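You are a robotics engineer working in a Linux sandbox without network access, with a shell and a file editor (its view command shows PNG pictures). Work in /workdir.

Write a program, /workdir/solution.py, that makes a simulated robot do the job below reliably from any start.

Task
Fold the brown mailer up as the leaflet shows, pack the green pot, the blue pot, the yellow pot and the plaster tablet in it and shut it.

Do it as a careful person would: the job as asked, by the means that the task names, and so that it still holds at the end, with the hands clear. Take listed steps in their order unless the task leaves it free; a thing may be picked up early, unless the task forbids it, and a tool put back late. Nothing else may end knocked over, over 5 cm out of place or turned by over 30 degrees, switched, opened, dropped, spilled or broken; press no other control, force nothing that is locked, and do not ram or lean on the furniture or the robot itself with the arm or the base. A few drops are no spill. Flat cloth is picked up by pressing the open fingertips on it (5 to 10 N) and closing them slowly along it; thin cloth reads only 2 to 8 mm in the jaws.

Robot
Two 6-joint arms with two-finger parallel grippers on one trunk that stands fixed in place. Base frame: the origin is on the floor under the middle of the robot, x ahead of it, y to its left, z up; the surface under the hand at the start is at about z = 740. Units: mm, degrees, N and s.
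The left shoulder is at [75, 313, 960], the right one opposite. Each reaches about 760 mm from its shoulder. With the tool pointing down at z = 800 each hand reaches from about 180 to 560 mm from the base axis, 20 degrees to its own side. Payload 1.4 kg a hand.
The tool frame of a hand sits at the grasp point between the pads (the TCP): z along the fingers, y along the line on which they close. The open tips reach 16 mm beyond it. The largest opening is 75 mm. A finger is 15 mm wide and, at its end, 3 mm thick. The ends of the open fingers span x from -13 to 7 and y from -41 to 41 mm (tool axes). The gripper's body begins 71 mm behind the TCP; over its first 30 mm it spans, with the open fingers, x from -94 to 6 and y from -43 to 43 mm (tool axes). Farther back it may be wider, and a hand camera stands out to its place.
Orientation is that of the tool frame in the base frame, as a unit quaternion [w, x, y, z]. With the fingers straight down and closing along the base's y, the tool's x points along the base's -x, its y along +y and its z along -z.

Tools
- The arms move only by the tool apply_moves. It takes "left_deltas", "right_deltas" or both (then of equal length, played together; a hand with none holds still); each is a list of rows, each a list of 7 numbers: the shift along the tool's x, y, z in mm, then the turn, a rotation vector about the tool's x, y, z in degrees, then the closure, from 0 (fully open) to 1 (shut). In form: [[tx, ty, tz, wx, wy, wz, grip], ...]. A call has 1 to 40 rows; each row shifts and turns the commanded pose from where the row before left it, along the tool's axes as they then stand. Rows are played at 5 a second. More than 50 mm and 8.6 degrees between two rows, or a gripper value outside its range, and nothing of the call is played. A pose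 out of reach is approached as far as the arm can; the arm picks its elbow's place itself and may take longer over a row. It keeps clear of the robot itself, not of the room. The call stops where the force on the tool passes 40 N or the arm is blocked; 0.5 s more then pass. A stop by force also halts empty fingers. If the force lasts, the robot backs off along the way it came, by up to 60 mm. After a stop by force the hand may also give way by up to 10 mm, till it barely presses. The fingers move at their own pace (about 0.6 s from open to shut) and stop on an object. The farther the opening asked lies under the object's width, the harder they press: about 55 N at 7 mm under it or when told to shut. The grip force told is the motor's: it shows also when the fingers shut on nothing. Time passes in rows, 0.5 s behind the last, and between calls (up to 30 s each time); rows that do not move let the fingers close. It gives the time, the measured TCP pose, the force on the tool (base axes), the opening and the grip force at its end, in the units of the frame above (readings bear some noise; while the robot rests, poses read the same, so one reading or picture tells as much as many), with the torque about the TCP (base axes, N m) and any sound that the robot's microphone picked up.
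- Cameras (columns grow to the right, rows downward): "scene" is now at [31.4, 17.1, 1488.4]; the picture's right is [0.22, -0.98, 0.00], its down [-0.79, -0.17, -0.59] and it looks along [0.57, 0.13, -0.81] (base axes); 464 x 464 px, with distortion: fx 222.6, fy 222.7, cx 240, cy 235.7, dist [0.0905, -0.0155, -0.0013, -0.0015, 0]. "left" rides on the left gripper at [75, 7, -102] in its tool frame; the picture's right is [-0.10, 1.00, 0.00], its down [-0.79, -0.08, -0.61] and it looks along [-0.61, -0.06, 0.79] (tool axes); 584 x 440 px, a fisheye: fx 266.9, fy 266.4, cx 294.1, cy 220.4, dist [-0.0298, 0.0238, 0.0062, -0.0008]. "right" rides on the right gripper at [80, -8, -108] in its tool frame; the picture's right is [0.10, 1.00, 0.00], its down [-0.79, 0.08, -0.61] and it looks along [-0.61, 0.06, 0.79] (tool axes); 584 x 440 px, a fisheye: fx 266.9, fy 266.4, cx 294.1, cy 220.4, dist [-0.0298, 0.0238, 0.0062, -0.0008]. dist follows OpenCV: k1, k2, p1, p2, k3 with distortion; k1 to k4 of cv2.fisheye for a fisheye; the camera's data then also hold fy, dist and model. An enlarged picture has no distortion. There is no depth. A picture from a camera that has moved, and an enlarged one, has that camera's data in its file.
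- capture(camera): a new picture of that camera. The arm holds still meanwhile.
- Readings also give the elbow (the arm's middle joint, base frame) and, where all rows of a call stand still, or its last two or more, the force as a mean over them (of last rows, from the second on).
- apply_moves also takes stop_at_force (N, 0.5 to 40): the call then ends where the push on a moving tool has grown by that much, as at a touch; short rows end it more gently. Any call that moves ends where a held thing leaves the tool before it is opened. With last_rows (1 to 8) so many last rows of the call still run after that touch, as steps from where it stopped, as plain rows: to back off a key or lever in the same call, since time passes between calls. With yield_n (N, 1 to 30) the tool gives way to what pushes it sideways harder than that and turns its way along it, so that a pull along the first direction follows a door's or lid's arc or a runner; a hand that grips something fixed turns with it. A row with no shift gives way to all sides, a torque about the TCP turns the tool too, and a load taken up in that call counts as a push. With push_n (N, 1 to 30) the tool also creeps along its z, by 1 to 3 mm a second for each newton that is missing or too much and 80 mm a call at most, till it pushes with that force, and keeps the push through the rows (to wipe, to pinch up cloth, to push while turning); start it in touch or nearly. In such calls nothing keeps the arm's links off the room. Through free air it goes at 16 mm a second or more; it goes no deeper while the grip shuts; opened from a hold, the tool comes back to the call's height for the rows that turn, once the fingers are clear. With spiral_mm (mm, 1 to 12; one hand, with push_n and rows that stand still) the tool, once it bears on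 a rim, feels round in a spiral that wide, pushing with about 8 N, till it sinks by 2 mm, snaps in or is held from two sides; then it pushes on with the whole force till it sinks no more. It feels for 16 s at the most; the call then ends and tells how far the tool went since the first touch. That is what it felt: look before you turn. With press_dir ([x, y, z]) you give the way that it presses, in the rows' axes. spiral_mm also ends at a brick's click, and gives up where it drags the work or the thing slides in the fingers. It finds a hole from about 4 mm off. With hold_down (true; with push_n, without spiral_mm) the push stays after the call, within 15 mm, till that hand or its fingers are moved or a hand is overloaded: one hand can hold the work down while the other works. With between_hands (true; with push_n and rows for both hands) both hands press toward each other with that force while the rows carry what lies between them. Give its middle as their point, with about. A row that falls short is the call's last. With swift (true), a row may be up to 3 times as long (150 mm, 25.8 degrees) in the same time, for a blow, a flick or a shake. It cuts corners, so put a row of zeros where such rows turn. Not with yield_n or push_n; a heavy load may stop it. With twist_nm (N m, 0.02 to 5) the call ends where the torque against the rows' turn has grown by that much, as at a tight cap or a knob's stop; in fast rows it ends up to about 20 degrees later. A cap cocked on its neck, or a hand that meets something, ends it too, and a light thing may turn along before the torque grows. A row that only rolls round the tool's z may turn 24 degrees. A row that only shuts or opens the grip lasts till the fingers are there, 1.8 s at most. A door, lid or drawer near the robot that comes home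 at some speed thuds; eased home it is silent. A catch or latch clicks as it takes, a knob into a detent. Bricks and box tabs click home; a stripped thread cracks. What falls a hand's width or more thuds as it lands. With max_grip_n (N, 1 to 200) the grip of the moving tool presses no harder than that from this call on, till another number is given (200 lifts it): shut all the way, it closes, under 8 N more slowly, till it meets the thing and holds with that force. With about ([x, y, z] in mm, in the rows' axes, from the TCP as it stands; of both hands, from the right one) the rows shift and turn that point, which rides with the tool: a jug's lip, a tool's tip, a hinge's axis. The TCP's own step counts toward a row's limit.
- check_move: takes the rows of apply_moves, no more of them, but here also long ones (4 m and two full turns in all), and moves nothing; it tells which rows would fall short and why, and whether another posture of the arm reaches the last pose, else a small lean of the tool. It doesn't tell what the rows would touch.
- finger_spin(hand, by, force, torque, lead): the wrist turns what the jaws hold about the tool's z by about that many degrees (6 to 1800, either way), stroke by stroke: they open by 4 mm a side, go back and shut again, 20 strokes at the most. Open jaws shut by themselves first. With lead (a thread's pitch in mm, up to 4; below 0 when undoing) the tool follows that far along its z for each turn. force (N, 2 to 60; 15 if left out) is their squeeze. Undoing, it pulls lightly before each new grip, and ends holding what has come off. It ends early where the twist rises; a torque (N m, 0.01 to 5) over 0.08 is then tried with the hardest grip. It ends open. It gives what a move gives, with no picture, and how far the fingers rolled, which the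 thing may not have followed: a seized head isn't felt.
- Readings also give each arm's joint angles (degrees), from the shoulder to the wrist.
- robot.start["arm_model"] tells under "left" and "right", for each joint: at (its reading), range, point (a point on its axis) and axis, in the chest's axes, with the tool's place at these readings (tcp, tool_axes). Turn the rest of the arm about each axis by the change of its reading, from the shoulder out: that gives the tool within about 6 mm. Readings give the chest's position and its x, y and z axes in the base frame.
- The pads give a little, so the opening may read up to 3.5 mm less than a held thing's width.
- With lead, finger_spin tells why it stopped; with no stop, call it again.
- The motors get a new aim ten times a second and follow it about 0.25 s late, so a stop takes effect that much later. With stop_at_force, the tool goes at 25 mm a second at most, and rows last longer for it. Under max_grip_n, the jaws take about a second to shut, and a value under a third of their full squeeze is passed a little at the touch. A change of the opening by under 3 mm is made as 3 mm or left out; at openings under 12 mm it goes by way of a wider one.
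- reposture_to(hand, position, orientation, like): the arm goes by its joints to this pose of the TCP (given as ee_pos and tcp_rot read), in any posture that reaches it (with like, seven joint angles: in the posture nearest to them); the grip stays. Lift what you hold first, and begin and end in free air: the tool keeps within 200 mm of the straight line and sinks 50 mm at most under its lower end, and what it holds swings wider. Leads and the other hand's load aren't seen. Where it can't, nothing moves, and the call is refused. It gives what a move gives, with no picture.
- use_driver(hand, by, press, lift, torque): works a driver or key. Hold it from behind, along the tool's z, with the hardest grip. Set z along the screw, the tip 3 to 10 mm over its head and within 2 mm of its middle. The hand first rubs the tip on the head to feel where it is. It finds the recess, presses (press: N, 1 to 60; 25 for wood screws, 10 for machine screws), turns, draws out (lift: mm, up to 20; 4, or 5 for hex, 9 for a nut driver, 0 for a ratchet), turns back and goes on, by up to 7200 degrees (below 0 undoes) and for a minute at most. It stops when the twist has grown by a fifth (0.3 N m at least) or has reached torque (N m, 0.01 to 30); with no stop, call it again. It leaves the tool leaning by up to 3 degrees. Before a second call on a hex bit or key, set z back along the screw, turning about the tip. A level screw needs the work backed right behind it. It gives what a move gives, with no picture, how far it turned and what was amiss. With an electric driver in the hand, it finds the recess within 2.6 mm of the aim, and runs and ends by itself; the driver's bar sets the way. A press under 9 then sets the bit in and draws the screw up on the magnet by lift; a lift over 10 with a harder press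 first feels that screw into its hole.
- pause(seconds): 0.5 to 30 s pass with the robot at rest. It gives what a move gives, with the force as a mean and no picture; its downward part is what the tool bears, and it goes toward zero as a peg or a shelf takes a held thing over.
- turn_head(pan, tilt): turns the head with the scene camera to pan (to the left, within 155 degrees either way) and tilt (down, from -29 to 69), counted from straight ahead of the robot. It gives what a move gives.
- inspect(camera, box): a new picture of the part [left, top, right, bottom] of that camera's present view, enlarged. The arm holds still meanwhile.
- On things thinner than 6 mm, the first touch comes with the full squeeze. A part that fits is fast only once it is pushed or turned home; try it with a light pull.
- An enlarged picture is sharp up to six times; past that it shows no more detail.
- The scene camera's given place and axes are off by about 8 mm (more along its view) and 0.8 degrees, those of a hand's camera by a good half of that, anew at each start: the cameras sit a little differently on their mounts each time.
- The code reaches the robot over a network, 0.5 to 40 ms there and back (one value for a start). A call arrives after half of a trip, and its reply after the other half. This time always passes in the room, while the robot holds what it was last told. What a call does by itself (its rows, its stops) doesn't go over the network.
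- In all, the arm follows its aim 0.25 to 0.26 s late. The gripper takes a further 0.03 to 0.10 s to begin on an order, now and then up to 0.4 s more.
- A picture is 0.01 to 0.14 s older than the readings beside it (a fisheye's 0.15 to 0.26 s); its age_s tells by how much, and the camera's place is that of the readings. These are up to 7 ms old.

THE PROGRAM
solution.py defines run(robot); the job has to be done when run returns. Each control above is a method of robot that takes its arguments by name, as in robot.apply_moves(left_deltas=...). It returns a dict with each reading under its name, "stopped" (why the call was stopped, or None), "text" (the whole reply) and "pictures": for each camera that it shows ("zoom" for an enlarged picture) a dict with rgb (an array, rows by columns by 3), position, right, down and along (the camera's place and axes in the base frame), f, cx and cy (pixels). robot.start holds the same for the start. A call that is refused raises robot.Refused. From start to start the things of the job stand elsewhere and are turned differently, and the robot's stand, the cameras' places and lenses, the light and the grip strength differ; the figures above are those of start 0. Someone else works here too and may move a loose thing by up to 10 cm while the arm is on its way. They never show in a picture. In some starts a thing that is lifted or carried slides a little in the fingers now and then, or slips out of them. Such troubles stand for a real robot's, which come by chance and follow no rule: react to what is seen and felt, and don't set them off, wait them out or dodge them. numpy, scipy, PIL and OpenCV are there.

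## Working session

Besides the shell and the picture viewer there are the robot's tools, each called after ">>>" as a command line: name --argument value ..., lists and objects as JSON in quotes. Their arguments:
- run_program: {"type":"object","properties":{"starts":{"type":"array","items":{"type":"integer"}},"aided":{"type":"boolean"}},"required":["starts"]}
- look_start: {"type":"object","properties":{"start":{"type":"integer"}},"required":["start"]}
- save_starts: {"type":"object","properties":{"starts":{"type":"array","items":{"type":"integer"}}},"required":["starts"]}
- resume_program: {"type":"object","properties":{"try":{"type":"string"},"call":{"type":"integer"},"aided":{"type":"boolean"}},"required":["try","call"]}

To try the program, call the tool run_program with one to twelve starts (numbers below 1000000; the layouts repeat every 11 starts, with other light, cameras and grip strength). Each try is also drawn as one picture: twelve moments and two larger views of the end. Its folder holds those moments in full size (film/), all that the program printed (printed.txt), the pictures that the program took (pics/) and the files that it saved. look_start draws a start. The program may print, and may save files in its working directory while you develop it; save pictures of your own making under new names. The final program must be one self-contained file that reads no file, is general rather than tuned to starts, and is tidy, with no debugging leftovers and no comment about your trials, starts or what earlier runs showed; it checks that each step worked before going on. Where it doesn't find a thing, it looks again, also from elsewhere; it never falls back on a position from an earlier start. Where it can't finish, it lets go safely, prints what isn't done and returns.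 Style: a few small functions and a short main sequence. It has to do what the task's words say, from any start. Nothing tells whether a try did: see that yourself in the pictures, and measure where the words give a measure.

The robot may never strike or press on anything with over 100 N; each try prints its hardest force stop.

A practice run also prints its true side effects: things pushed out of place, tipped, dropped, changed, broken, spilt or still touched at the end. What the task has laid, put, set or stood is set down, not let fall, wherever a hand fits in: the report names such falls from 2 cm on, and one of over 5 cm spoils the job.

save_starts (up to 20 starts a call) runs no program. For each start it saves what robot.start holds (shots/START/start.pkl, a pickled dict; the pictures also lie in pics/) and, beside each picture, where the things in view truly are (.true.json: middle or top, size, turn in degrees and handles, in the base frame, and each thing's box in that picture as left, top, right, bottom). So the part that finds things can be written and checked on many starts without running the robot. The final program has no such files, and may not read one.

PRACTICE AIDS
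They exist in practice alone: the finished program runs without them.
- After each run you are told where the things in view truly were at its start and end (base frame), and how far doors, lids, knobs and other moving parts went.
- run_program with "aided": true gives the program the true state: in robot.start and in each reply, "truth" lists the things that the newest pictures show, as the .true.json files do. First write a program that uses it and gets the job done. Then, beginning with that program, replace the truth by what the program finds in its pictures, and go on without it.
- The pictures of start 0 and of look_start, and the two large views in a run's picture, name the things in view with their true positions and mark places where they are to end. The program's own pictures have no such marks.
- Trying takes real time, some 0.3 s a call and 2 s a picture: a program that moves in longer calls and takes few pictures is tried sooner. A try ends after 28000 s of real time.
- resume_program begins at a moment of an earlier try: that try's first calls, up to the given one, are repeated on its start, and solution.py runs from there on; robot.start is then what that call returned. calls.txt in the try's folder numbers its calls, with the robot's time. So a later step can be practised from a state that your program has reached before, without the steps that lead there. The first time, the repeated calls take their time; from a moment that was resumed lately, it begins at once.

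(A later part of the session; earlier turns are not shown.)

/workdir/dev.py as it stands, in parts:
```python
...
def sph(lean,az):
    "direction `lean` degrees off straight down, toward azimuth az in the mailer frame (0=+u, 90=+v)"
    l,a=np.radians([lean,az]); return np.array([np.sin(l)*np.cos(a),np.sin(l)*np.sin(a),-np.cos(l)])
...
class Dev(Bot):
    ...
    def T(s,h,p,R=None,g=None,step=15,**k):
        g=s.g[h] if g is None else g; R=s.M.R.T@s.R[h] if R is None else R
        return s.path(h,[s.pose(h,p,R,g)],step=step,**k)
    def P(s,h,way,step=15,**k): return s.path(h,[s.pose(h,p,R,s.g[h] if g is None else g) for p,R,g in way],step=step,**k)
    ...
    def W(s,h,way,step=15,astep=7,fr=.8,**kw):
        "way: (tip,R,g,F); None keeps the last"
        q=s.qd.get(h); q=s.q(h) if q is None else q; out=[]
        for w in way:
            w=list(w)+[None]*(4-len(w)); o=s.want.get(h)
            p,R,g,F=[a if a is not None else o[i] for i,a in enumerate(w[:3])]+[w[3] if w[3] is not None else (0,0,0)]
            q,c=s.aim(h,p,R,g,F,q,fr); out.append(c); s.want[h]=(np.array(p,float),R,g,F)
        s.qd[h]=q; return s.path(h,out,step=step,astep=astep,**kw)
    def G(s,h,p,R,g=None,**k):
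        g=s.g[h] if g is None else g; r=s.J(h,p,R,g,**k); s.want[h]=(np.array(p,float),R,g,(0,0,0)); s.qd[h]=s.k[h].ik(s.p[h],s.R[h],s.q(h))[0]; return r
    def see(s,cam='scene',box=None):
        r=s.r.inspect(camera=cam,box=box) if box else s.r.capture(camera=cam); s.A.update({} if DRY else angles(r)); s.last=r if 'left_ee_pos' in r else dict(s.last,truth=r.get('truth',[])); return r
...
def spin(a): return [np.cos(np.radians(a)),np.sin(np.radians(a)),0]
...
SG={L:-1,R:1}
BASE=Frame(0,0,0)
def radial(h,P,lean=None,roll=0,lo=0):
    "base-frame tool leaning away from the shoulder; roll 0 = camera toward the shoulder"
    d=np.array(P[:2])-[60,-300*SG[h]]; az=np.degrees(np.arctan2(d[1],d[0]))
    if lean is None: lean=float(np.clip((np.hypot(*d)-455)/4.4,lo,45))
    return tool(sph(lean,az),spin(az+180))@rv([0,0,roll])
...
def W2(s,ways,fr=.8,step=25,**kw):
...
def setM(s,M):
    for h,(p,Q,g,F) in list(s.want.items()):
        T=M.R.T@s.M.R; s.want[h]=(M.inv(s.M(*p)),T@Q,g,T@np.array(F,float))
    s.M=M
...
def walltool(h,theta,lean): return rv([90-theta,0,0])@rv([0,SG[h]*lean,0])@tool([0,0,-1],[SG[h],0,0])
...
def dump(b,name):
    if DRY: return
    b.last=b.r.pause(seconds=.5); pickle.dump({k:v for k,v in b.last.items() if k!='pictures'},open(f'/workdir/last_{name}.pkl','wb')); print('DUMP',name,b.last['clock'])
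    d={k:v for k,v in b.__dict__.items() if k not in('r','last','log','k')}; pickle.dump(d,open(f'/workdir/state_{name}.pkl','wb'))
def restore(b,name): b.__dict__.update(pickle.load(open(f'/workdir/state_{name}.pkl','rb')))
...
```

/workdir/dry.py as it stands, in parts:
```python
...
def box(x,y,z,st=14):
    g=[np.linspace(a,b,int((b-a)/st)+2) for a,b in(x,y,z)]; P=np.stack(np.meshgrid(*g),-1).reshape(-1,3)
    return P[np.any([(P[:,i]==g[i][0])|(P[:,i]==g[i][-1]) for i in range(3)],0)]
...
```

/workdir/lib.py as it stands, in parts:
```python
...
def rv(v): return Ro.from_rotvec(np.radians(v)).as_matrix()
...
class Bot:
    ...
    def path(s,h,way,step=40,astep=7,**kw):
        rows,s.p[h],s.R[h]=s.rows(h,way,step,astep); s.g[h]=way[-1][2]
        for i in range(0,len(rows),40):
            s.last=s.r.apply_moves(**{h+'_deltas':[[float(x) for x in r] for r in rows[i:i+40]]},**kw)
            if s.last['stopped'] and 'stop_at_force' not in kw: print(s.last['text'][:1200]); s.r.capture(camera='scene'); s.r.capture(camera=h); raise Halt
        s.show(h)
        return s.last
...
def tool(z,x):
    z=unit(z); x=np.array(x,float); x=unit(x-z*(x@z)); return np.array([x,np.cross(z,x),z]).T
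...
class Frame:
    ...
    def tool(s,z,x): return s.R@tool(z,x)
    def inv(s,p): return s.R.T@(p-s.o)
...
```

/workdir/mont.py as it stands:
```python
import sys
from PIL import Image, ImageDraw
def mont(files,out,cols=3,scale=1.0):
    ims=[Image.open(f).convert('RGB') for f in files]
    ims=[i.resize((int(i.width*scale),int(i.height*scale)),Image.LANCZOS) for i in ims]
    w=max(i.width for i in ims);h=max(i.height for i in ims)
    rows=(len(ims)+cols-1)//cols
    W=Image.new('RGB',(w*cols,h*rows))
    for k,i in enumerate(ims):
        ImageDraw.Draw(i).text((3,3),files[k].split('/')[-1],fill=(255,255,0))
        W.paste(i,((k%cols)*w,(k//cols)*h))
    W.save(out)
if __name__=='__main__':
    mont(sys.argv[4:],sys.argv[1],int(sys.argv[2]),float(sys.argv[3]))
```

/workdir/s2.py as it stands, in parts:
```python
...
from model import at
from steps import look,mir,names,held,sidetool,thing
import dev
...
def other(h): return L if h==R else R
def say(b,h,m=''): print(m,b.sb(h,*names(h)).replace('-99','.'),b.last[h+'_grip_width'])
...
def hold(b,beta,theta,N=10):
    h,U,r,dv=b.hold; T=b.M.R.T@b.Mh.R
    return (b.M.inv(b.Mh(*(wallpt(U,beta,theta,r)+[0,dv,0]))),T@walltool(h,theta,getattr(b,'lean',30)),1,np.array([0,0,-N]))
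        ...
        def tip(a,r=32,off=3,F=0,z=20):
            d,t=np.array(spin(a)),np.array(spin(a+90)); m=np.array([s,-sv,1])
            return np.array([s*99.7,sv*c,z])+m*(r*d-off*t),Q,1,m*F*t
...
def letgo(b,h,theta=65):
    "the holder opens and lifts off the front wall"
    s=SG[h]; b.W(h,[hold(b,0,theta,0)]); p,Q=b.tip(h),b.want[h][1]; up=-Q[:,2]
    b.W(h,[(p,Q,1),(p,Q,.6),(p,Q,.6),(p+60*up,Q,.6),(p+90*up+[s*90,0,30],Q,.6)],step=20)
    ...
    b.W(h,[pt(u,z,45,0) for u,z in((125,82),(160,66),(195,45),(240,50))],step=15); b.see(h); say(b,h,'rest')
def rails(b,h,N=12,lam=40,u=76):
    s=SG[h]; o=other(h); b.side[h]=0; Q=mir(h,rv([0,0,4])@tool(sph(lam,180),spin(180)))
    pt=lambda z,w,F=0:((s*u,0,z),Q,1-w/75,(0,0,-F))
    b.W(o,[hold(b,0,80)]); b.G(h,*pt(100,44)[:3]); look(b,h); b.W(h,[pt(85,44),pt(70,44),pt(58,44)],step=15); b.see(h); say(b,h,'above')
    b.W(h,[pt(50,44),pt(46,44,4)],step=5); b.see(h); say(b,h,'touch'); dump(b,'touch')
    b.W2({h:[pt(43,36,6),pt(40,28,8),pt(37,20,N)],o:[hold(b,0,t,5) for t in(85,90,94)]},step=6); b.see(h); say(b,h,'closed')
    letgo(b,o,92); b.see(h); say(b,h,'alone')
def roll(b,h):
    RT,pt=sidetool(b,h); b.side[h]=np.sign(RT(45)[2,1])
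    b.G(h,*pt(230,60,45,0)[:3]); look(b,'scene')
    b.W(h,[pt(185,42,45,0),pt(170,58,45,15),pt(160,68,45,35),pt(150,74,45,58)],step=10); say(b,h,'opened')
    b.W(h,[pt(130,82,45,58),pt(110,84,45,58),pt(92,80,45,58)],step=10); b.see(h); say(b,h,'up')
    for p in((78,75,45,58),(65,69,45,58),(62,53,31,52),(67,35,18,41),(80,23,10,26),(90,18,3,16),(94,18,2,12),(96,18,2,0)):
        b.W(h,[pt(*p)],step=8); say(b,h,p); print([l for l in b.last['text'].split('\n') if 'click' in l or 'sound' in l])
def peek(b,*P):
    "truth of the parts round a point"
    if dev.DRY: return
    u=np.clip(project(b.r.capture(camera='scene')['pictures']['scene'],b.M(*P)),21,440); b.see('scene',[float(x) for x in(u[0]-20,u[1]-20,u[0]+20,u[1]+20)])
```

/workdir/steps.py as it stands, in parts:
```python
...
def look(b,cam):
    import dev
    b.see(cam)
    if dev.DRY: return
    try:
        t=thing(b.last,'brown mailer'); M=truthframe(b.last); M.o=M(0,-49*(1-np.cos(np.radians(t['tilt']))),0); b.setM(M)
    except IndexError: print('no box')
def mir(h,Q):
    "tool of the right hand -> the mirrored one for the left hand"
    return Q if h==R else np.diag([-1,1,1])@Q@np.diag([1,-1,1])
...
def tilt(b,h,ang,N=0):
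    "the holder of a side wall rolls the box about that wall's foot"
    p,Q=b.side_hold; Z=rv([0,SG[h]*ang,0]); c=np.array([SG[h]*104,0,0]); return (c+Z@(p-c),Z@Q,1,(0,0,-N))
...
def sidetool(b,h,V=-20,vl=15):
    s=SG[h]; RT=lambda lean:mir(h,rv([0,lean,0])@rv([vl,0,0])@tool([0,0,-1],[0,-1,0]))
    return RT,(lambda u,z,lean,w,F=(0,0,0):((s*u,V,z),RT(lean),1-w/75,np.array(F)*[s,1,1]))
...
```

```bash
cd /workdir; python3 - <<'EOF'
s=open('s2.py').read()
a=s.index('def rails'); e=s.index('def peek')
s=s[:a]+'''def rails(b,h,N=12,lam=40,u=76):
    s=SG[h]; o=other(h); b.side[h]=0; Q=mir(h,rv([0,0,4])@tool(sph(lam,180),spin(180)))
    pt=lambda z,w,F=0:((s*u,2,z),Q,1-w/75,(0,.3*F,-F))
    b.W(o,[hold(b,0,80)]); b.G(h,*pt(100,44)[:3]); look(b,h); b.W(h,[pt(85,44),pt(70,44),pt(58,44)],step=15)
    b.W(h,[pt(50,44),pt(46,44,4)],step=5)
    b.W2({h:[pt(43,36,6),pt(40,28,8),pt(37,20,N),pt(36,14,N)],o:[hold(b,0,t,5) for t in(85,90,94,94)]},step=6); say(b,h,'closed')
    b.W(h,[((s*u,1,36),Q,1-14/75,(0,0,-N))]); letgo(b,o,92); b.see(h); say(b,h,'alone')
def roll(b,h,V=-12,vl=25,grip=25,first=True):
    RT,pt=sidetool(b,h,V,vl); b.side[h]=np.sign(RT(45)[2,1]); F=lambda m:say(b,h,(m,b.last[h+'_finger_force']))
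    if first: b.G(h,*pt(230,60,45,0)[:3]); look(b,'scene')
    b.W(h,[pt(185,42,45,0),pt(170,58,45,15),pt(160,68,45,35),pt(150,74,45,58),pt(130,82,45,58),pt(110,84,45,58),pt(92,80,45,58)],step=10)
    b.W(h,[pt(*p) for p in((78,75,45,58),(65,69,45,58),(62,53,31,52),(64,36,18,46))],step=8); look(b,h); F('over')
    b.W(h,[pt(69,22,10,40,(0,0,-2)),pt(76,13,5,32,(0,0,-3)),pt(82,12,5,24,(0,0,-3))],step=8); F('low')
    b.W(h,[pt(94,13,5,0)]*2+[pt(95,13,5,0)]*6,step=8,max_grip_n=grip); F('shut')
    for a in(-5,-12,-20): b.W(h,[pt(95,14,a,0,(0,0,-10))]*2,step=8); F(a)
    b.W(h,[pt(87,14,-8,22),pt(87,16,0,24),pt(87,50,0,24),pt(87,80,0,24)],step=15,max_grip_n=200); F('up')
def seat(b,h,V=-5,vl=25):
    RT,pt=sidetool(b,h,V,vl); b.side[h]=0
    b.W(h,[pt(99,80,0,0),pt(99,80,0,0),pt(99,65,0,0)],step=15); look(b,h); b.W(h,[pt(98,60,0,0),pt(98,56,0,0)],step=4)
    b.W(h,[pt(98,55,0,0,(0,0,-N)) for N in(6,12,18)],step=8); say(b,h,'pressed')
    b.W(h,[pt(98,55,0,0),pt(98,80,0,0)],step=15)
'''+s[e:]
open('s2.py','w').write(s)
EOF
cat > solution.py <<'EOF'
import sys,os; sys.path.insert(0,'/workdir')
from s2 import *
import dev
def run(robot):
    b=Dev(robot); restore(b,'rails'); roll(b,R,grip=40); seat(b,R); dump(b,'seatedR')
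EOF
python3 dry.py rails
```

```text
cmd calls 16 time 29

phys calls 16 time 25
```

>>> resume_program --try "048_start0" --call 160 --aided true

```text
start 0: the program ran to its end; ended at 302 s after 17 calls; force stops 0; side effects: post box left front ear is still touched; post box left back ear is still touched; picture: runs/056_start0/film.png
truly, at the start (base frame, mm): brown mailer middle [416.0, 61.0, 741.0], turned -94.0 degrees; green pot middle [593.0, 257.0, 754.0], turned 108.0 degrees; brown mailer inside top [420.0, 60.0, 743.0], turned -94.0 degrees; blue pot middle [528.0, 335.0, 754.0], turned 101.0 degrees; yellow pot middle [586.0, -125.0, 754.0], turned 15.0 degrees; plaster tablet middle [559.0, -211.0, 750.0], turned -95.0 degrees; tall blue weir middle [500.0, -400.0, 784.0], turned -90.0 degrees; middle yellow weir middle [500.0, -440.0, 779.0], turned -90.0 degrees; trap lid middle [388.0, -595.0, 753.0], turned -90.0 degrees; low green weir middle [500.0, -360.0, 774.0], turned -90.0 degrees; trap tank middle [570.0, -609.0, 792.0], turned -90.0 degrees; brown mailer left inner wall middle [428.0, 246.0, 741.0], turned to 0.0 degrees (shut 90.0, open 0.0); brown mailer right inner wall middle [404.0, -125.0, 741.0], turned to 0.0 degrees (shut 90.0, open 0.0); brown mailer left wall top middle [426.0, 218.0, 741.0], turned to 0.0 degrees (shut 90.0, open 0.0); plate middle [680.0, 690.0, 831.0], turned 90.0 degrees; brown mailer left front ear middle [351.0, 186.0, 741.0], turned to -0.0 degrees (shut 90.0, open 0.0)
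truly, at the end (base frame, mm): brown mailer middle [435.0, -5.0, 741.0], turned -81.0 degrees; green pot middle [400.0, 377.0, 754.0], turned 125.0 degrees; brown mailer inside top [439.0, -4.0, 743.0], turned -81.0 degrees; blue pot middle [330.0, 376.0, 754.0], turned 113.0 degrees; yellow pot middle [329.0, -299.0, 754.0], turned -4.0 degrees; plaster tablet middle [331.0, -367.0, 750.0], turned -116.0 degrees; brown mailer right inner wall middle [454.0, -118.0, 798.0], turned to 64.3 degrees (shut 90.0, open 0.0); brown mailer left front ear middle [392.0, 83.0, 765.0], turned to 106.9 degrees (shut 90.0, open 0.0); brown mailer left back ear middle [449.0, 96.0, 767.0], turned to 98.6 degrees (shut 90.0, open 0.0); brown mailer right wall top middle [458.0, -140.0, 783.0], turned to 40.3 degrees (shut 90.0, open 0.0); brown mailer right front ear middle [425.0, -108.0, 765.0], turned to 89.1 degrees (shut 90.0, open 0.0); brown mailer left outer wall middle [414.0, 123.0, 742.0], turned to 1.1 degrees (shut 90.0, open 0.0); brown mailer right outer wall middle [455.0, -123.0, 761.0], turned to 48.4 degrees (shut 90.0, open 0.0); brown mailer right lid wing middle [509.0, -104.0, 840.0], turned to 0.4 degrees (shut 90.0, open 0.0); brown mailer right back ear middle [481.0, -99.0, 767.0], turned to 88.6 degrees (shut 90.0, open 0.0); brown mailer left lid wing middle [473.0, 113.0, 840.0], turned to 0.8 degrees (shut 90.0, open 0.0)
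truly, parts that move: brown mailer left inner wall turns from 90 (shut) to 0 (open) degrees: 0 at the start, 0 to 0 on the way, -0 at the end; brown mailer right inner wall turns from 90 (shut) to 0 (open) degrees: 0 at the start, 0 to 110 on the way, 64.3 at the end; brown mailer left wall top turns from 90 (shut) to 0 (open) degrees: 0 at the start, 0 to 0 on the way, -0 at the end; brown mailer left front ear turns from 90 (shut) to 0 (open) degrees: -0 at the start, -0 to 106.9 on the way, 106.9 at the end; brown mailer right front ear turns from 90 (shut) to 0 (open) degrees: 99 at the start, 89.1 to 99 on the way, 89.1 at the end; brown mailer left back ear turns from 90 (shut) to 0 (open) degrees: 99.5 at the start, 96.4 to 99.9 on the way, 98.6 at the end; brown mailer front wall turns from 90 (shut) to 0 (open) degrees: 80.6 at the start, 80.6 to 93 on the way, 93 at the end; brown mailer left outer wall turns from 90 (shut) to 0 (open) degrees: 0.9 at the start, 0.8 to 2.1 on the way, 1.1 at the end
('over', 0.5) tip[57 -2 58] [90, 69, 24, 99, 93, 93, 86, 0] box[0 0 1] yaw-82.0 tilt0 45.7
('low', 1.3) tip[ 79 -13  10] [90, 69, 97, 94, 93, 93, 86, 0] box[0 0 1] yaw-82.0 tilt0 23.9
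('shut', 36.4) tip[ 95 -13   8] [90, 70, 110, 90, 89, 93, 86, 0] box[1 0 1] yaw-82.0 tilt0 9.4
(-5, 33.6) tip[ 94 -16   6] [90, 70, 110, 90, 90, 93, 86, 0] box[1 0 1] yaw-82.0 tilt0 9.0
(-12, 36.4) tip[ 93 -13  11] [90, 71, 109, 90, 90, 93, 86, 0] box[0 2 4] yaw-81.0 tilt1 10.6
(-20, 34.0) tip[ 93 -10  11] [91, 71, 109, 90, 90, 93, 86, 0] box[-2  3  3] yaw-80.0 tilt1 16.9
('up', 0.0) tip[ 85 -14  78] [52, 40, 64, 89, 88, 93, 86, 0] box[-2  2  2] yaw-81.0 tilt0 22.4
pressed tip[ 97 -10  54] [48, 46, 77, 89, 88, 93, 86, 0] box[0 0 1] yaw-81.0 tilt0 0.0
DUMP seatedR 302.0
```

```bash
cd /workdir; ls runs/056_start0/pics runs/056_start0/film; cat runs/056_start0/calls.txt | tail -18; python3 mont.py m.png 2 1 runs/056_start0/pics/*right.png
```

```text
runs/056_start0/film:
00_259s.png
01_259s.png
02_273s.png
03_273s.png
04_273s.png
05_273s.png
06_273s.png
07_288s.png
08_288s.png
09_288s.png
10_302s.png
11_302s.png

runs/056_start0/pics:
203_scene.json
203_scene.png
206_right.json
206_right.png
215_right.json
215_right.png
160 269.4 s pause
161 273.1 s apply_moves
162 273.2 s capture
163 277.9 s apply_moves
164 280.5 s apply_moves
165 280.5 s capture
166 282.2 s apply_moves
167 284.8 s apply_moves
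168 286.7 s apply_moves
169 288.2 s apply_moves
170 289.6 s apply_moves
171 292.6 s apply_moves
172 293.9 s apply_moves
173 293.9 s capture
174 295.7 s apply_moves
175 298.6 s apply_moves
176 300.9 s apply_moves
177 302.0 s pause
```

View /workdir/m.png

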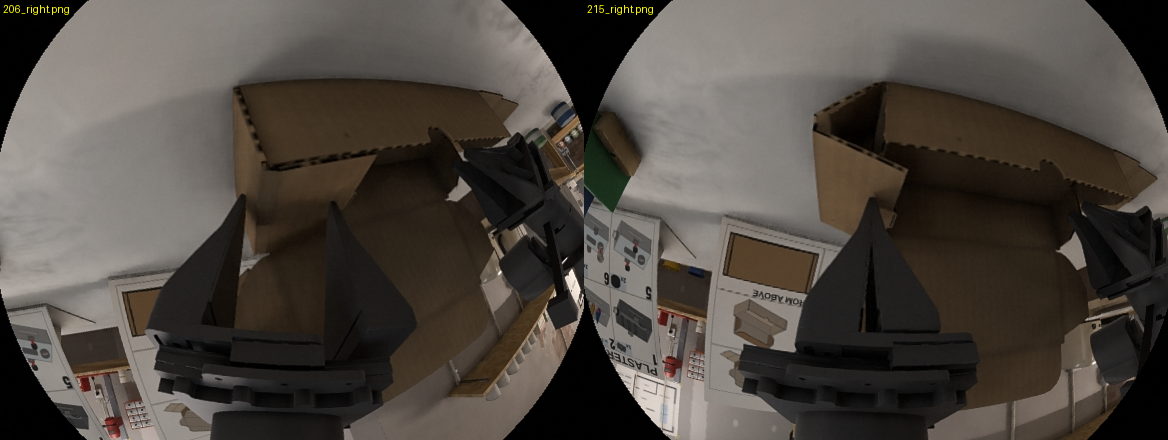

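```bash
cd /workdir; grep -h -E "over|rest|laid|under" runs/034_start0/printed.txt | head; echo; cut -c1-130 runs/032_start0/printed.txt | tail -14; echo; cut -c1-130 runs/046_start0/printed.txt | tail -14
```

```text
under tip[196 -12  22] [3, 8, 7, 0, 0, 58, 73, 1] box[ 6 18 24] yaw-91.0 tilt26
laid tip[195 -20  21] [3, 22, 14, -1, 0, 81, 73, 1] box[ 4 17  1] yaw-91.0 tilt0
over tip[123 -14  13] [0, 157, 10, -1, 0, 81, 73, 1] box[ 4 17  1] yaw-91.0 tilt0
rest tip[200 -16  59] [0, 90, 2, -1, 0, 81, 73, 1] box[ 5 17  1] yaw-91.0 tilt0
Rfront ear rest tip[168 -22  68] [2, 81, 73] box[ 2 22  1] yaw-89.0 tilt0
Rback ear rest tip[168  27  73] [-1, 81, 67] box[ 5 19  1] yaw-91.0 tilt0
under tip[143 -19  13] [0, 80, 0, -6, -1, 59, 68, -1] box[ 6 16 23] yaw-92.0 tilt25 71.9
laid tip[148 -23   9] [3, 80, 0, -1, -1, 84, 68, -1] box[ 9 18  8] yaw-91.0 tilt3 72.2

(78, 75, 45, 58) tip[-79  -6  73] [3, 134, 7, -1, 90, 85, 65, 1] box[ 4 -3  2] yaw-88.0 tilt0 57.7
(65, 69, 45, 58) tip[-63  -6  70] [3, 149, 7, -1, 90, 85, 65, 1] box[ 4 -3  2] yaw-88.0 tilt0 57.7
(62, 53, 31, 52) tip[-56  -5  56] [0, 150, 7, -1, 90, 85, 65, 1] box[ 4 -3  2] yaw-88.0 tilt0 51.7
(67, 35, 18, 41) tip[-59  -4  40] [0, 153, 7, -1, 90, 85, 65, 1] box[ 4 -3  2] yaw-88.0 tilt0 40.6
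(80, 23, 9, 26) tip[-70  -4  29] [0, 156, 7, -1, 92, 85, 65, 1] box[ 4 -3  2] yaw-88.0 tilt0 25.6
(95, 18, 0, 11) tip[-84  -3  22] [0, 157, 6, -1, 94, 85, 65, 1] box[ 4 -3  2] yaw-88.0 tilt0 10.6
(98, 18, 0, 0) tip[-91  -2  21] [0, 158, 7, -1, 96, 85, 65, 1] box[ 4 -3  2] yaw-88.0 tilt0 0.0
t_joint angles: [30.7, 34.1, 0.0, 106.6, 26.8, 97.1, 31.0]
right_elbow: [204.0, -214.0, 1179.1]
left joints allow a turn about the tool's z of: [160.0, -80.0]
chest position: [-0.3, 0.0, 959.8]
chest axes: [[1.0, 0.0, 0.0001], [0.0, 1.0, -0.0001], [-0.0001, 0.0001, 1.0]]
head pan, tilt: [12.5, 54.0]
DUMP rolledL 266.2

[]
(62, 53, 31, 52) tip[ 63 -15  60] [90, 67, 20, 99, 93, 92, 83, 0] box[0 0 1] yaw-82.0 tilt0 51.8
[]
(67, 35, 18, 41) tip[ 64 -15  55] [89, 73, 21, 99, 93, 92, 83, 0] box[0 0 1] yaw-82.0 tilt0 41.0
[]
(80, 23, 10, 26) tip[ 73 -14  35] [90, 90, 51, 99, 93, 92, 83, 0] box[-2  0  1] yaw-82.0 tilt0 26.2
[]
(90, 18, 3, 16) tip[ 81 -14  30] [90, 90, 71, 94, 92, 92, 83, 0] box[-2  0  1] yaw-82.0 tilt0 17.5
[]
(94, 18, 2, 12) tip[ 83 -14  30] [89, 90, 72, 93, 91, 92, 83, 0] box[-2  0  1] yaw-82.0 tilt0 16.6
[]
(96, 18, 2, 0) tip[ 89 -14  29] [89, 87, 77, 92, 90, 92, 83, 0] box[-2  0  1] yaw-82.0 tilt0 15.4
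[]
DUMP rollR 286.3
```

```bash
cd /workdir
cat > solution.py <<'EOF'
import sys,os; sys.path.insert(0,'/workdir')
from s2 import *
import dev
def run(robot):
    b=Dev(robot); restore(b,'rails'); h=R
    def F(m):
        b.A={}; peek(b,0,-49,25); peek(b,0,49,25); b.see(h); say(b,h,(m,b.last[h+'_finger_force'],b.A.get('front'),b.A.get('back')))
    p,Q,g,_=b.want[L]; F('start')
    b.W(L,[(p,Q,g,(0,0,-6)),(p,Q,1-19/75,(0,0,-6)),(p,Q,1-19/75,(0,0,-6))]); F('relaxed'); print(b.tip(L),b.last['left_grip_width'])
    RT,pt=sidetool(b,h,-12,25); b.side[h]=np.sign(RT(45)[2,1])
    b.G(h,*pt(230,60,45,0)[:3]); look(b,'scene')
    b.W(h,[pt(185,42,45,0),pt(170,58,45,15),pt(160,68,45,35),pt(150,74,45,58),pt(130,82,45,58),pt(110,84,45,58),pt(92,80,45,62)],step=10)
    b.W(h,[pt(*p) for p in((78,75,45,66),(66,68,45,66),(62,52,32,62))],step=8); F('flat'); b.W(h,[pt(65,38,20,54)],step=8); F('over'); dump(b,'over')
    b.W(h,[pt(71,25,10,44),pt(77,16,5,34,(0,0,-2)),pt(82,15,5,24,(0,0,-2))],step=8); F('low')
    b.W(h,[pt(94,15,3,0)]*2+[pt(95,15,3,0)]*6,step=8,max_grip_n=25); F('shut')
    for a in(-6,-15): b.W(h,[pt(95,15,a,0,(0,0,-10))]*2,step=8); F(a)
    b.W(h,[pt(87,15,-6,22),pt(87,16,0,24),pt(87,50,0,24),pt(87,80,0,24)],step=15,max_grip_n=200); F('up')
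EOF
python3 dry.py rails
```

```text
cmd calls 20 time 22

phys calls 20 time 21
```

>>> resume_program --try "048_start0" --call 160 --aided true

```text
start 0: the program ran to its end; ended at 295 s after 57 calls; force stops 0; side effects: post box left front ear is still touched; post box left back ear is still touched; picture: runs/057_start0/film.png
truly, at the start (base frame, mm): brown mailer middle [416.0, 61.0, 741.0], turned -94.0 degrees; green pot middle [593.0, 257.0, 754.0], turned 108.0 degrees; brown mailer inside top [420.0, 60.0, 743.0], turned -94.0 degrees; blue pot middle [528.0, 335.0, 754.0], turned 101.0 degrees; yellow pot middle [586.0, -125.0, 754.0], turned 15.0 degrees; plaster tablet middle [559.0, -211.0, 750.0], turned -95.0 degrees; tall blue weir middle [500.0, -400.0, 784.0], turned -90.0 degrees; middle yellow weir middle [500.0, -440.0, 779.0], turned -90.0 degrees; trap lid middle [388.0, -595.0, 753.0], turned -90.0 degrees; low green weir middle [500.0, -360.0, 774.0], turned -90.0 degrees; trap tank middle [570.0, -609.0, 792.0], turned -90.0 degrees; brown mailer left inner wall middle [428.0, 246.0, 741.0], turned to 0.0 degrees (shut 90.0, open 0.0); brown mailer right inner wall middle [404.0, -125.0, 741.0], turned to 0.0 degrees (shut 90.0, open 0.0); brown mailer left wall top middle [426.0, 218.0, 741.0], turned to 0.0 degrees (shut 90.0, open 0.0); plate middle [680.0, 690.0, 831.0], turned 90.0 degrees; brown mailer left front ear middle [351.0, 186.0, 741.0], turned to -0.0 degrees (shut 90.0, open 0.0)
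truly, at the end (base frame, mm): brown mailer middle [434.0, -5.0, 741.0], turned -81.0 degrees; green pot middle [400.0, 377.0, 754.0], turned 125.0 degrees; brown mailer inside top [438.0, -4.0, 743.0], turned -81.0 degrees; blue pot middle [330.0, 376.0, 754.0], turned 113.0 degrees; yellow pot middle [329.0, -299.0, 754.0], turned -4.0 degrees; plaster tablet middle [331.0, -367.0, 750.0], turned -116.0 degrees; brown mailer left front ear middle [392.0, 83.0, 765.0], turned to 107.6 degrees (shut 90.0, open 0.0); brown mailer left back ear middle [448.0, 95.0, 766.0], turned to 98.5 degrees (shut 90.0, open 0.0); brown mailer right wall top middle [449.0, -104.0, 793.0], turned to 81.6 degrees (shut 90.0, open 0.0); brown mailer right front ear middle [422.0, -108.0, 765.0], turned to 89.7 degrees (shut 90.0, open 0.0); brown mailer right inner wall middle [449.0, -100.0, 769.0], turned to 97.5 degrees (shut 90.0, open 0.0); brown mailer right outer wall middle [450.0, -107.0, 767.0], turned to 89.5 degrees (shut 90.0, open 0.0); brown mailer left outer wall middle [415.0, 123.0, 742.0], turned to 0.8 degrees (shut 90.0, open 0.0); brown mailer left lid wing middle [469.0, 112.0, 840.0], turned to 0.8 degrees (shut 90.0, open 0.0); brown mailer right lid wing middle [503.0, -106.0, 840.0], turned to 0.4 degrees (shut 90.0, open 0.0); brown mailer right back ear middle [478.0, -99.0, 766.0], turned to 89.6 degrees (shut 90.0, open 0.0)
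truly, parts that move: brown mailer left inner wall turns from 90 (shut) to 0 (open) degrees: 0 at the start, 0 to 0 on the way, -0 at the end; brown mailer right inner wall turns from 90 (shut) to 0 (open) degrees: 0 at the start, 0 to 109.4 on the way, 97.5 at the end; brown mailer left wall top turns from 90 (shut) to 0 (open) degrees: 0 at the start, 0 to 0 on the way, -0 at the end; brown mailer left front ear turns from 90 (shut) to 0 (open) degrees: -0 at the start, -0 to 108.4 on the way, 107.6 at the end; brown mailer left back ear turns from 90 (shut) to 0 (open) degrees: 99.1 at the start, 98.5 to 104 on the way, 98.5 at the end; brown mailer left outer wall turns from 90 (shut) to 0 (open) degrees: 0.8 at the start, 0.8 to 0.8 on the way, 0.8 at the end; brown mailer left lid wing turns from 90 (shut) to 0 (open) degrees: 0.8 at the start, 0.8 to 0.8 on the way, 0.8 at the end; brown mailer front wall turns from 90 (shut) to 0 (open) degrees: 93 at the start, 89.7 to 93 on the way, 89.7 at the end
('start', 0.1, 93.0, 86.5) tip[165 -46 134] [., ., 1, ., ., 93, 86, 0] box[0 4 1] yaw-82.0 tilt0 30.1
('relaxed', 0.1, 89.8, 83.3) tip[165 -46 134] [., ., 1, ., ., 90, 83, 0] box[0 4 1] yaw-82.0 tilt0 30.1
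[-73.2   2.2  40.6] 18.2
('flat', 0.2, None, None) tip[61 -7 59] [91, 83, 8, 102, 95, ., ., .] box[-1  1  1] yaw-82.0 tilt0 62.5
('over', 0.1, None, None) tip[57 -5 49] [91, 91, 15, 99, 93, ., ., .] box[-1  1  1] yaw-82.0 tilt0 54.6
DUMP over 284.1
('low', 0.9, None, None) tip[75 -9 18] [89, 93, 68, 89, 89, ., ., .] box[-1  0  1] yaw-82.0 tilt0 23.9
('shut', 32.1, None, None) tip[93 -8 18] [90, 71, 109, 90, 90, ., ., .] box[-1  1  1] yaw-82.0 tilt0 9.2
(-6, 32.4, None, None) tip[ 91 -10  16] [90, 74, 106, 90, 90, ., ., .] box[-1  1  1] yaw-82.0 tilt0 9.4
KEY heard click
(-15, 28.5, None, None) tip[91 -8 15] [90, 82, 98, 90, 90, ., ., .] box[-2  2  1] yaw-81.0 tilt0 14.2
('up', 0.0, None, None) tip[ 87 -14  77] [90, 82, 98, 90, 90, ., ., .] box[-2  1  1] yaw-81.0 tilt0 25.2
```

```bash
cd /workdir
python3 - <<'EOF'
s=open('s2.py').read()
a=s.index('def roll'); e=s.index('def seat')
s=s[:a]+'''def relax(b,h):
    p,Q,g,_=b.want[h]; b.W(h,[(p,Q,g,(0,0,-6)),(p,Q,1-19/75,(0,0,-6)),(p,Q,1-19/75,(0,0,-6))])
def roll(b,h,V=-12,vl=25,grip=25):
    RT,pt=sidetool(b,h,V,vl); F=lambda m:say(b,h,(m,b.last[h+'_finger_force']))
    b.W(h,[pt(185,42,45,0),pt(170,58,45,15),pt(160,68,45,35),pt(150,74,45,58),pt(130,82,45,58),pt(110,84,45,58),pt(92,80,45,62)],step=10)
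    b.W(h,[pt(*p) for p in((78,75,45,66),(66,68,45,66),(62,52,32,62),(65,38,20,54))],step=8); look(b,h); F('over')
    b.W(h,[pt(71,25,10,44),pt(77,16,5,34,(0,0,-2)),pt(82,15,5,24,(0,0,-2))],step=8); F('low')
    b.W(h,[pt(94,15,3,0)]*2+[pt(95,15,3,0)]*6,step=8,max_grip_n=grip); F('shut')
    for a in(-6,-15,-20):
        b.W(h,[pt(95,15,a,0,(0,0,-10))]*2,step=8); F(a)
        if 'heard' in b.last: break
    b.W(h,[pt(95,15,0,0)]*2); b.side_hold=b.want[h][:2]
def rise(b,h):
    "open and go straight up"
    p,Q,g,_=b.want[h]; t=b.tip(h); w=min(b.last[h+'_grip_width']+16,75); b.side[h]=0; t=b.tip(h)
    b.W(h,[(t,Q,1-w/75),(t,Q,1-w/75),(t+[0,0,40],),(t+[0,0,80],)],step=20,max_grip_n=200)
def under2(b,h,V=-12,vl=25):
    o=other(h); RT,pt=sidetool(b,h,V,vl); b.side[h]=np.sign(RT(45)[2,1])
    b.G(h,*pt(260,60,45,0)[:3]); b.W(o,[tilt(b,o,5),tilt(b,o,11)]); look(b,h); say(b,h,'tilted')
    b.W(h,[pt(228,14,45,0),pt(194,12,45,0),pt(190,30,45,0)],step=10); say(b,h,'under')
    b.W(o,[tilt(b,o,4),tilt(b,o,0,10)]); look(b,h); say(b,h,'laid')
'''+s[e:]
s=s.replace('from steps import look,','from steps import tilt,look,')
open('s2.py','w').write(s)
EOF
cat > solution.py <<'EOF'
import sys,os; sys.path.insert(0,'/workdir')
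from s2 import *
import dev
def run(robot):
    b=Dev(robot); restore(b,'rails'); h=R
    def walls(m): peek(b,0,-49,25); peek(b,0,49,25); say(b,R,m)
    relax(b,L); RT,pt=sidetool(b,h,-12,25); b.side[h]=np.sign(RT(45)[2,1])
    b.G(h,*pt(230,60,45,0)[:3]); look(b,'scene'); roll(b,R); rise(b,L); walls('free'); dump(b,'clickR')
    under2(b,L); roll(b,L); rise(b,L); walls('done'); dump(b,'clickL')
EOF
python3 dry.py rails
```

```text
cmd calls 29 time 51

phys calls 29 time 49
```

>>> resume_program --try "048_start0" --call 160 --aided true

```text
start 0: the program ran to its end; ended at 323 s after 37 calls; force stops 0; side effects: post box right side is still touched; post box right inner is still touched; picture: runs/058_start0/film.png
truly, at the start (base frame, mm): brown mailer middle [416.0, 61.0, 741.0], turned -94.0 degrees; green pot middle [593.0, 257.0, 754.0], turned 108.0 degrees; brown mailer inside top [420.0, 60.0, 743.0], turned -94.0 degrees; blue pot middle [528.0, 335.0, 754.0], turned 101.0 degrees; yellow pot middle [586.0, -125.0, 754.0], turned 15.0 degrees; plaster tablet middle [559.0, -211.0, 750.0], turned -95.0 degrees; tall blue weir middle [500.0, -400.0, 784.0], turned -90.0 degrees; middle yellow weir middle [500.0, -440.0, 779.0], turned -90.0 degrees; trap lid middle [388.0, -595.0, 753.0], turned -90.0 degrees; low green weir middle [500.0, -360.0, 774.0], turned -90.0 degrees; trap tank middle [570.0, -609.0, 792.0], turned -90.0 degrees; brown mailer left inner wall middle [428.0, 246.0, 741.0], turned to 0.0 degrees (shut 90.0, open 0.0); brown mailer right inner wall middle [404.0, -125.0, 741.0], turned to 0.0 degrees (shut 90.0, open 0.0); brown mailer left wall top middle [426.0, 218.0, 741.0], turned to 0.0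 degrees (shut 90.0, open 0.0); plate middle [680.0, 690.0, 831.0], turned 90.0 degrees; brown mailer left front ear middle [351.0, 186.0, 741.0], turned to -0.0 degrees (shut 90.0, open 0.0)
truly, at the end (base frame, mm): brown mailer middle [424.0, -19.0, 741.0], turned -77.0 degrees; green pot middle [400.0, 377.0, 754.0], turned 125.0 degrees; brown mailer inside top [427.0, -18.0, 743.0], turned -77.0 degrees; blue pot middle [330.0, 376.0, 754.0], turned 113.0 degrees; yellow pot middle [329.0, -299.0, 754.0], turned -4.0 degrees; plaster tablet middle [331.0, -367.0, 750.0], turned -116.0 degrees; brown mailer right front ear middle [418.0, -123.0, 766.0], turned to 90.0 degrees (shut 90.0, open 0.0); brown mailer right outer wall middle [447.0, -119.0, 767.0], turned to 90.5 degrees (shut 90.0, open 0.0); brown mailer right inner wall middle [446.0, -113.0, 769.0], turned to 99.0 degrees (shut 90.0, open 0.0); brown mailer right wall top middle [446.0, -116.0, 793.0], turned to 81.4 degrees (shut 90.0, open 0.0); brown mailer left wall top middle [401.0, 79.0, 793.0], turned to 80.5 degrees (shut 90.0, open 0.0); brown mailer left lid wing middle [450.0, 101.0, 840.0], turned to 0.7 degrees (shut 90.0, open 0.0); brown mailer left inner wall middle [402.0, 75.0, 769.0], turned to 98.6 degrees (shut 90.0, open 0.0); brown mailer left outer wall middle [400.0, 82.0, 767.0], turned to 89.5 degrees (shut 90.0, open 0.0); brown mailer left front ear middle [373.0, 72.0, 766.0], turned to 89.4 degrees (shut 90.0, open 0.0); brown mailer right lid wing middle [500.0, -114.0, 840.0], turned to 0.4 degrees (shut 90.0, open 0.0)
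truly, parts that move: brown mailer left inner wall turns from 90 (shut) to 0 (open) degrees: 0 at the start, 0 to 111 on the way, 98.6 at the end; brown mailer right inner wall turns from 90 (shut) to 0 (open) degrees: 0 at the start, 0 to 109.3 on the way, 99 at the end; brown mailer left wall top turns from 90 (shut) to 0 (open) degrees: 0 at the start, 0 to 98.4 on the way, 80.5 at the end; brown mailer left front ear turns from 90 (shut) to 0 (open) degrees: -0 at the start, -0 to 108.4 on the way, 89.4 at the end; brown mailer left back ear turns from 90 (shut) to 0 (open) degrees: 99.1 at the start, 89.3 to 103.8 on the way, 89.4 at the end; brown mailer left outer wall turns from 90 (shut) to 0 (open) degrees: 0.8 at the start, 0.7 to 90.7 on the way, 89.5 at the end; brown mailer left lid wing turns from 90 (shut) to 0 (open) degrees: 0.8 at the start, 0.7 to 0.8 on the way, 0.7 at the end; brown mailer front wall turns from 90 (shut) to 0 (open) degrees: 93 at the start, 86.5 to 93 on the way, 86.8 at the end
('over', 0.6) tip[58 -6 49] [91, 90, 15, 99, 94, 90, 83, 0] box[0 0 1] yaw-82.0 tilt0 54.6
('low', 0.4) tip[75 -9 18] [89, 92, 68, 90, 90, 90, 83, 0] box[0 0 1] yaw-82.0 tilt0 23.9
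('shut', 31.8) tip[93 -9 17] [90, 71, 109, 90, 90, 90, 83, 0] box[0 0 1] yaw-82.0 tilt0 9.2
(-6, 33.1) tip[ 92 -11  15] [90, 74, 106, 90, 90, 90, 83, 0] box[0 0 1] yaw-82.0 tilt0 9.4
KEY heard click
(-15, 29.3) tip[93 -8 15] [90, 82, 99, 90, 90, 90, 83, 0] box[-1  1  1] yaw-81.0 tilt0 14.6
free tip[92 -7 16] [90, 81, 99, 90, 90, 86, 83, 0] box[-2 -1  2] yaw-80.0 tilt0 8.9
DUMP clickR 294.2
tilted tip[-260    8   56] [1, 0, 0, 108, 99, 87, 88, 0] box[ 0  1 19] yaw-79.0 tilt9 0.0
under tip[-191  -17   26] [2, 0, 0, 98, 99, 87, 88, 0] box[ 0  1 19] yaw-79.0 tilt9 0.0
laid tip[-196  -11   25] [12, 8, 7, 98, 99, 87, 88, 0] box[0 0 2] yaw-78.0 tilt0 0.0
('over', 0.3) tip[-59  -6  46] [91, 97, 9, 98, 95, 87, 88, 0] box[0 0 1] yaw-77.0 tilt0 53.6
('low', 1.3) tip[-77  -6  20] [90, 98, 58, 94, 94, 87, 88, 0] box[0 0 1] yaw-77.0 tilt0 24.2
('shut', 26.4) tip[-90  -7  19] [89, 97, 63, 89, 89, 87, 88, 0] box[ 0 -1  1] yaw-77.0 tilt0 21.2
(-6, 24.8) tip[-97  -9  15] [90, 69, 111, 90, 90, 87, 88, 0] box[ 0 -1  1] yaw-77.0 tilt0 11.0
KEY heard click
(-15, 29.6) tip[-94 -10  14] [90, 81, 100, 90, 90, 87, 88, 0] box[5 0 1] yaw-77.0 tilt0 16.1
done tip[ 97 -11  14] [90, 81, 99, 90, 89, 87, 88, 0] box[5 0 1] yaw-77.0 tilt0 9.0
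DUMP clickL 322.8
```

```bash
cd /workdir
grep -n pause runs/058_start0/calls.txt | tail -2
cat >> s2.py <<'EOF'
def pack(b,h,name,P,u,yaw=None,lean=15):
    M=b.M; b.setM(BASE); b.side[h]=0; A=radial(h,P,lean)
    if yaw is not None:
        d=np.array(P[:2])-[60,-300*SG[h]]; az=np.degrees(np.arctan2(d[1],d[0])); A=rv([0,0,(yaw+90-az+90)%180-90])@A
    off=-3*A[:,0]*[-1,-1,0]*-1*0+A[:,2]*[1,1,0]*12-A[:,0]*[1,1,0]*-3
    p=np.array([*P,0.])+off
    b.G(h,p+[0,0,90],A,0.05); b.W(h,[(p+[0,0,30],),(p+[0,0,7],)],step=15)
    b.W(h,[(p+[0,0,7],None,1)],max_grip_n=20); w=b.last[h+'_grip_width']; b.W(h,[(p+[0,0,100],)],step=25)
    b.setM(M); Q=walltool(h,90,lean); q=np.array([u,0,0.])+Q@(A.T@off)
    b.G(h,q+[0,0,100],Q); look(b,h); b.W(h,[(q+[0,0,70],),(q+[0,0,22],)],step=20); b.W(h,[(q+[0,0,10],)],step=5)
    b.W(h,[(q+[0,0,10],None,1-(w+10)/75)]*2,max_grip_n=200); b.W(h,[(q+[0,0,100],)],step=25); b.see(h)
    print('packed',name,w,[(np.round(b.M.inv(np.array(t['centre']))),t['tilt']) for t in b.last['truth'] if t['name']==name])
def home(b,h):
    M=b.M; b.setM(BASE); P=(330,-330*SG[h],150); b.G(h,P,radial(h,P,0)); b.setM(M)
EOF
cat > solution.py <<'EOF'
import sys,os; sys.path.insert(0,'/workdir')
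from s2 import *
import dev
def run(robot):
    b=Dev(robot); restore(b,'clickL'); rise(b,R); home(b,R); look(b,'scene')
    pack(b,L,'green pot',(400,377),-66); pack(b,L,'blue pot',(330,376),-22); home(b,L)
    pack(b,R,'yellow pot',(329,-299),22); pack(b,R,'plaster tablet',(331,-367),66,-116); home(b,R); look(b,'scene'); dump(b,'packed')
EOF
python3 dry.py clickL
```

```text
177:177 294.2 s pause
197:197 322.8 s pause

cmd calls 50 time 73

phys calls 50 time 73
```

>>> resume_program --try "058_start0" --call 197 --aided true

```text
start 0: the program crashed; ended at 361 s after 20 calls; force stops 0; side effects: post box left dust is still touched; post pot1 is still touched; picture: runs/059_start0/film.png
truly, at the start (base frame, mm): brown mailer middle [416.0, 61.0, 741.0], turned -94.0 degrees; green pot middle [593.0, 257.0, 754.0], turned 108.0 degrees; brown mailer inside top [420.0, 60.0, 743.0], turned -94.0 degrees; blue pot middle [528.0, 335.0, 754.0], turned 101.0 degrees; yellow pot middle [586.0, -125.0, 754.0], turned 15.0 degrees; plaster tablet middle [559.0, -211.0, 750.0], turned -95.0 degrees; tall blue weir middle [500.0, -400.0, 784.0], turned -90.0 degrees; middle yellow weir middle [500.0, -440.0, 779.0], turned -90.0 degrees; trap lid middle [388.0, -595.0, 753.0], turned -90.0 degrees; low green weir middle [500.0, -360.0, 774.0], turned -90.0 degrees; trap tank middle [570.0, -609.0, 792.0], turned -90.0 degrees; brown mailer left inner wall middle [428.0, 246.0, 741.0], turned to 0.0 degrees (shut 90.0, open 0.0); brown mailer right inner wall middle [404.0, -125.0, 741.0], turned to 0.0 degrees (shut 90.0, open 0.0); brown mailer left wall top middle [426.0, 218.0, 741.0], turned to 0.0 degrees (shut 90.0, open 0.0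); plate middle [680.0, 690.0, 831.0], turned 90.0 degrees; brown mailer left front ear middle [351.0, 186.0, 741.0], turned to -0.0 degrees (shut 90.0, open 0.0)
truly, at the end (base frame, mm): brown mailer middle [398.0, -219.0, 742.0], turned -84.0 degrees; green pot middle [423.0, -50.0, 754.0], turned 32.0 degrees; brown mailer inside top [402.0, -219.0, 743.0], turned -84.0 degrees; blue pot middle [412.0, -75.0, 849.0], turned 21.0 degrees; yellow pot middle [329.0, -299.0, 754.0], turned -4.0 degrees; plaster tablet middle [331.0, -367.0, 750.0], turned -116.0 degrees; brown mailer left lid wing middle [434.0, -105.0, 840.0], turned to 1.3 degrees (shut 90.0, open 0.0); brown mailer left wall top middle [388.0, -120.0, 793.0], turned to 80.5 degrees (shut 90.0, open 0.0); brown mailer left outer wall middle [388.0, -116.0, 767.0], turned to 89.5 degrees (shut 90.0, open 0.0); brown mailer left inner wall middle [388.0, -123.0, 769.0], turned to 98.5 degrees (shut 90.0, open 0.0); brown mailer right wall top middle [408.0, -319.0, 793.0], turned to 80.7 degrees (shut 90.0, open 0.0); brown mailer right lid wing middle [456.0, -324.0, 841.0], turned to 0.3 degrees (shut 90.0, open 0.0); brown mailer lid middle [445.0, -215.0, 840.0], turned to 1.0 degrees (shut 90.0, open 0.0); brown mailer right inner wall middle [408.0, -315.0, 769.0], turned to 98.3 degrees (shut 90.0, open 0.0); brown mailer right outer wall middle [409.0, -322.0, 767.0], turned to 89.5 degrees (shut 90.0, open 0.0); brown mailer tuck flap middle [443.0, -215.0, 909.0], turned to 0.7 degrees (shut 90.0, open 0.0)
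truly, parts that move: brown mailer left inner wall turns from 90 (shut) to 0 (open) degrees: 0 at the start, 0 to 111 on the way, 98.5 at the end; brown mailer right inner wall turns from 90 (shut) to 0 (open) degrees: 0 at the start, 0 to 109.3 on the way, 98.3 at the end; brown mailer left wall top turns from 90 (shut) to 0 (open) degrees: 0 at the start, 0 to 98.4 on the way, 80.5 at the end; brown mailer left front ear turns from 90 (shut) to 0 (open) degrees: -0 at the start, -0 to 108.4 on the way, 89.4 at the end; brown mailer left back ear turns from 90 (shut) to 0 (open) degrees: 99.1 at the start, 89.3 to 103.8 on the way, 89.4 at the end; brown mailer left outer wall turns from 90 (shut) to 0 (open) degrees: 0.8 at the start, 0.7 to 90.7 on the way, 89.5 at the end; brown mailer left lid wing turns from 90 (shut) to 0 (open) degrees: 0.8 at the start, -0.5 to 2 on the way, 1.3 at the end; brown mailer front wall turns from 90 (shut) to 0 (open) degrees: 93 at the start, 86.5 to 93 on the way, 89.4 at the end
packed green pot 35.0 [(array([-44.,  20.,  14.]), 0)]
Traceback (most recent call last):
  File "solution.py", line 6, in run
    pack(b,L,'green pot',(400,377),-66); pack(b,L,'blue pot',(330,376),-22); home(b,L)
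                                         ~~~~^^^^^^^^^^^^^^^^^^^^^^^^^^^^^^
  File "/workdir/s2.py", line 91, in pack
    b.G(h,q+[0,0,100],Q); look(b,h); b.W(h,[(q+[0,0,70],),(q+[0,0,22],)],step=20); b.W(h,[(q+[0,0,10],)],step=5)
                                     ~~~^^^^^^^^^^^^^^^^^^^^^^^^^^^^^^^^^^^^^^^^^
  File "/workdir/dev.py", line 44, in W
    q,c=s.aim(h,p,R,g,F,q,fr); out.append(c); s.want[h]=(np.array(p,float),R,g,F)
        ~~~~~^^^^^^^^^^^^^^^^
  File "/workdir/dev.py", line 33, in aim
    k=s.k[h]; P,Q,g=s.pose(h,p,R,g); q1,e,m=k.ik(P,Q,q); assert e<1 and m>0,(h,p,q1,e,m)
                                                                ^^^^^^^^^^^
AssertionError: ('left', array([-21.8,   0. ,  70. ]), array([ 55.8,  81.5,   8.3,  74.9,  84.4, -21.4]), np.float64(51.060568324356154), np.float64(6.251987002175209))
```

```bash
cd /workdir; python3 - <<'EOF'
s=open('s2.py').read()
a=s.index('def pack')
s=s[:a]+'''def pack(b,h,name,P,u,yaw=None,lean=15):
    M=b.M; b.setM(BASE); b.side[h]=0; A=radial(h,P,lean)
    if yaw is not None:
        d=np.array(P[:2])-[60,-300*SG[h]]; az=np.degrees(np.arctan2(d[1],d[0])); A=rv([0,0,(yaw+90-az+90)%180-90])@A
    off=A[:,2]*[1,1,0]*12+A[:,0]*[1,1,0]*3
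    p=np.array([*P,0.])+off
    b.G(h,p+[0,0,200],A,0.05); b.W(h,[(p+[0,0,30],)],step=40); b.W(h,[(p+[0,0,7],)],step=10)
    b.W(h,[(p+[0,0,7],None,1)],max_grip_n=20); w=b.last[h+'_grip_width']; b.W(h,[(p+[0,0,200],)],step=40)
    b.setM(M); Q=walltool(h,90,lean); q=np.array([u,0,0.])+Q@(A.T@off)
    b.G(h,q+[0,-40,200],Q); b.W(h,[(q+[0,-15,100],)],step=40); look(b,h); b.W(h,[(q+[0,0,70],),(q+[0,0,22],)],step=20); b.W(h,[(q+[0,0,10],)],step=5)
    b.W(h,[(q+[0,0,10],None,1-(w+10)/75)]*2,max_grip_n=200); b.W(h,[(q+[0,0,60],),(q+[0,-15,100],),(q+[0,-40,200],)],step=40); b.see(h)
    print('packed',name,w,[(np.round(b.M.inv(np.array(t['centre']))),t['tilt']) for t in b.last['truth'] if t['name']==name],b.box())
def home(b,h):
    M=b.M; b.setM(BASE); P=(330,-330*SG[h],200); b.G(h,P,radial(h,P,0)); b.setM(M)
'''
open('s2.py','w').write(s)
EOF
sed -i 's/rise(b,R); home(b,R)/rise(b,R); b.W(R,[((100,-50,200),)],step=40); b.W(L,[((-100,-50,200),)],step=40); home(b,R)/' solution.py; python3 dry.py clickL
```

```text
cmd calls 60 time 83

phys calls 60 time 83
```

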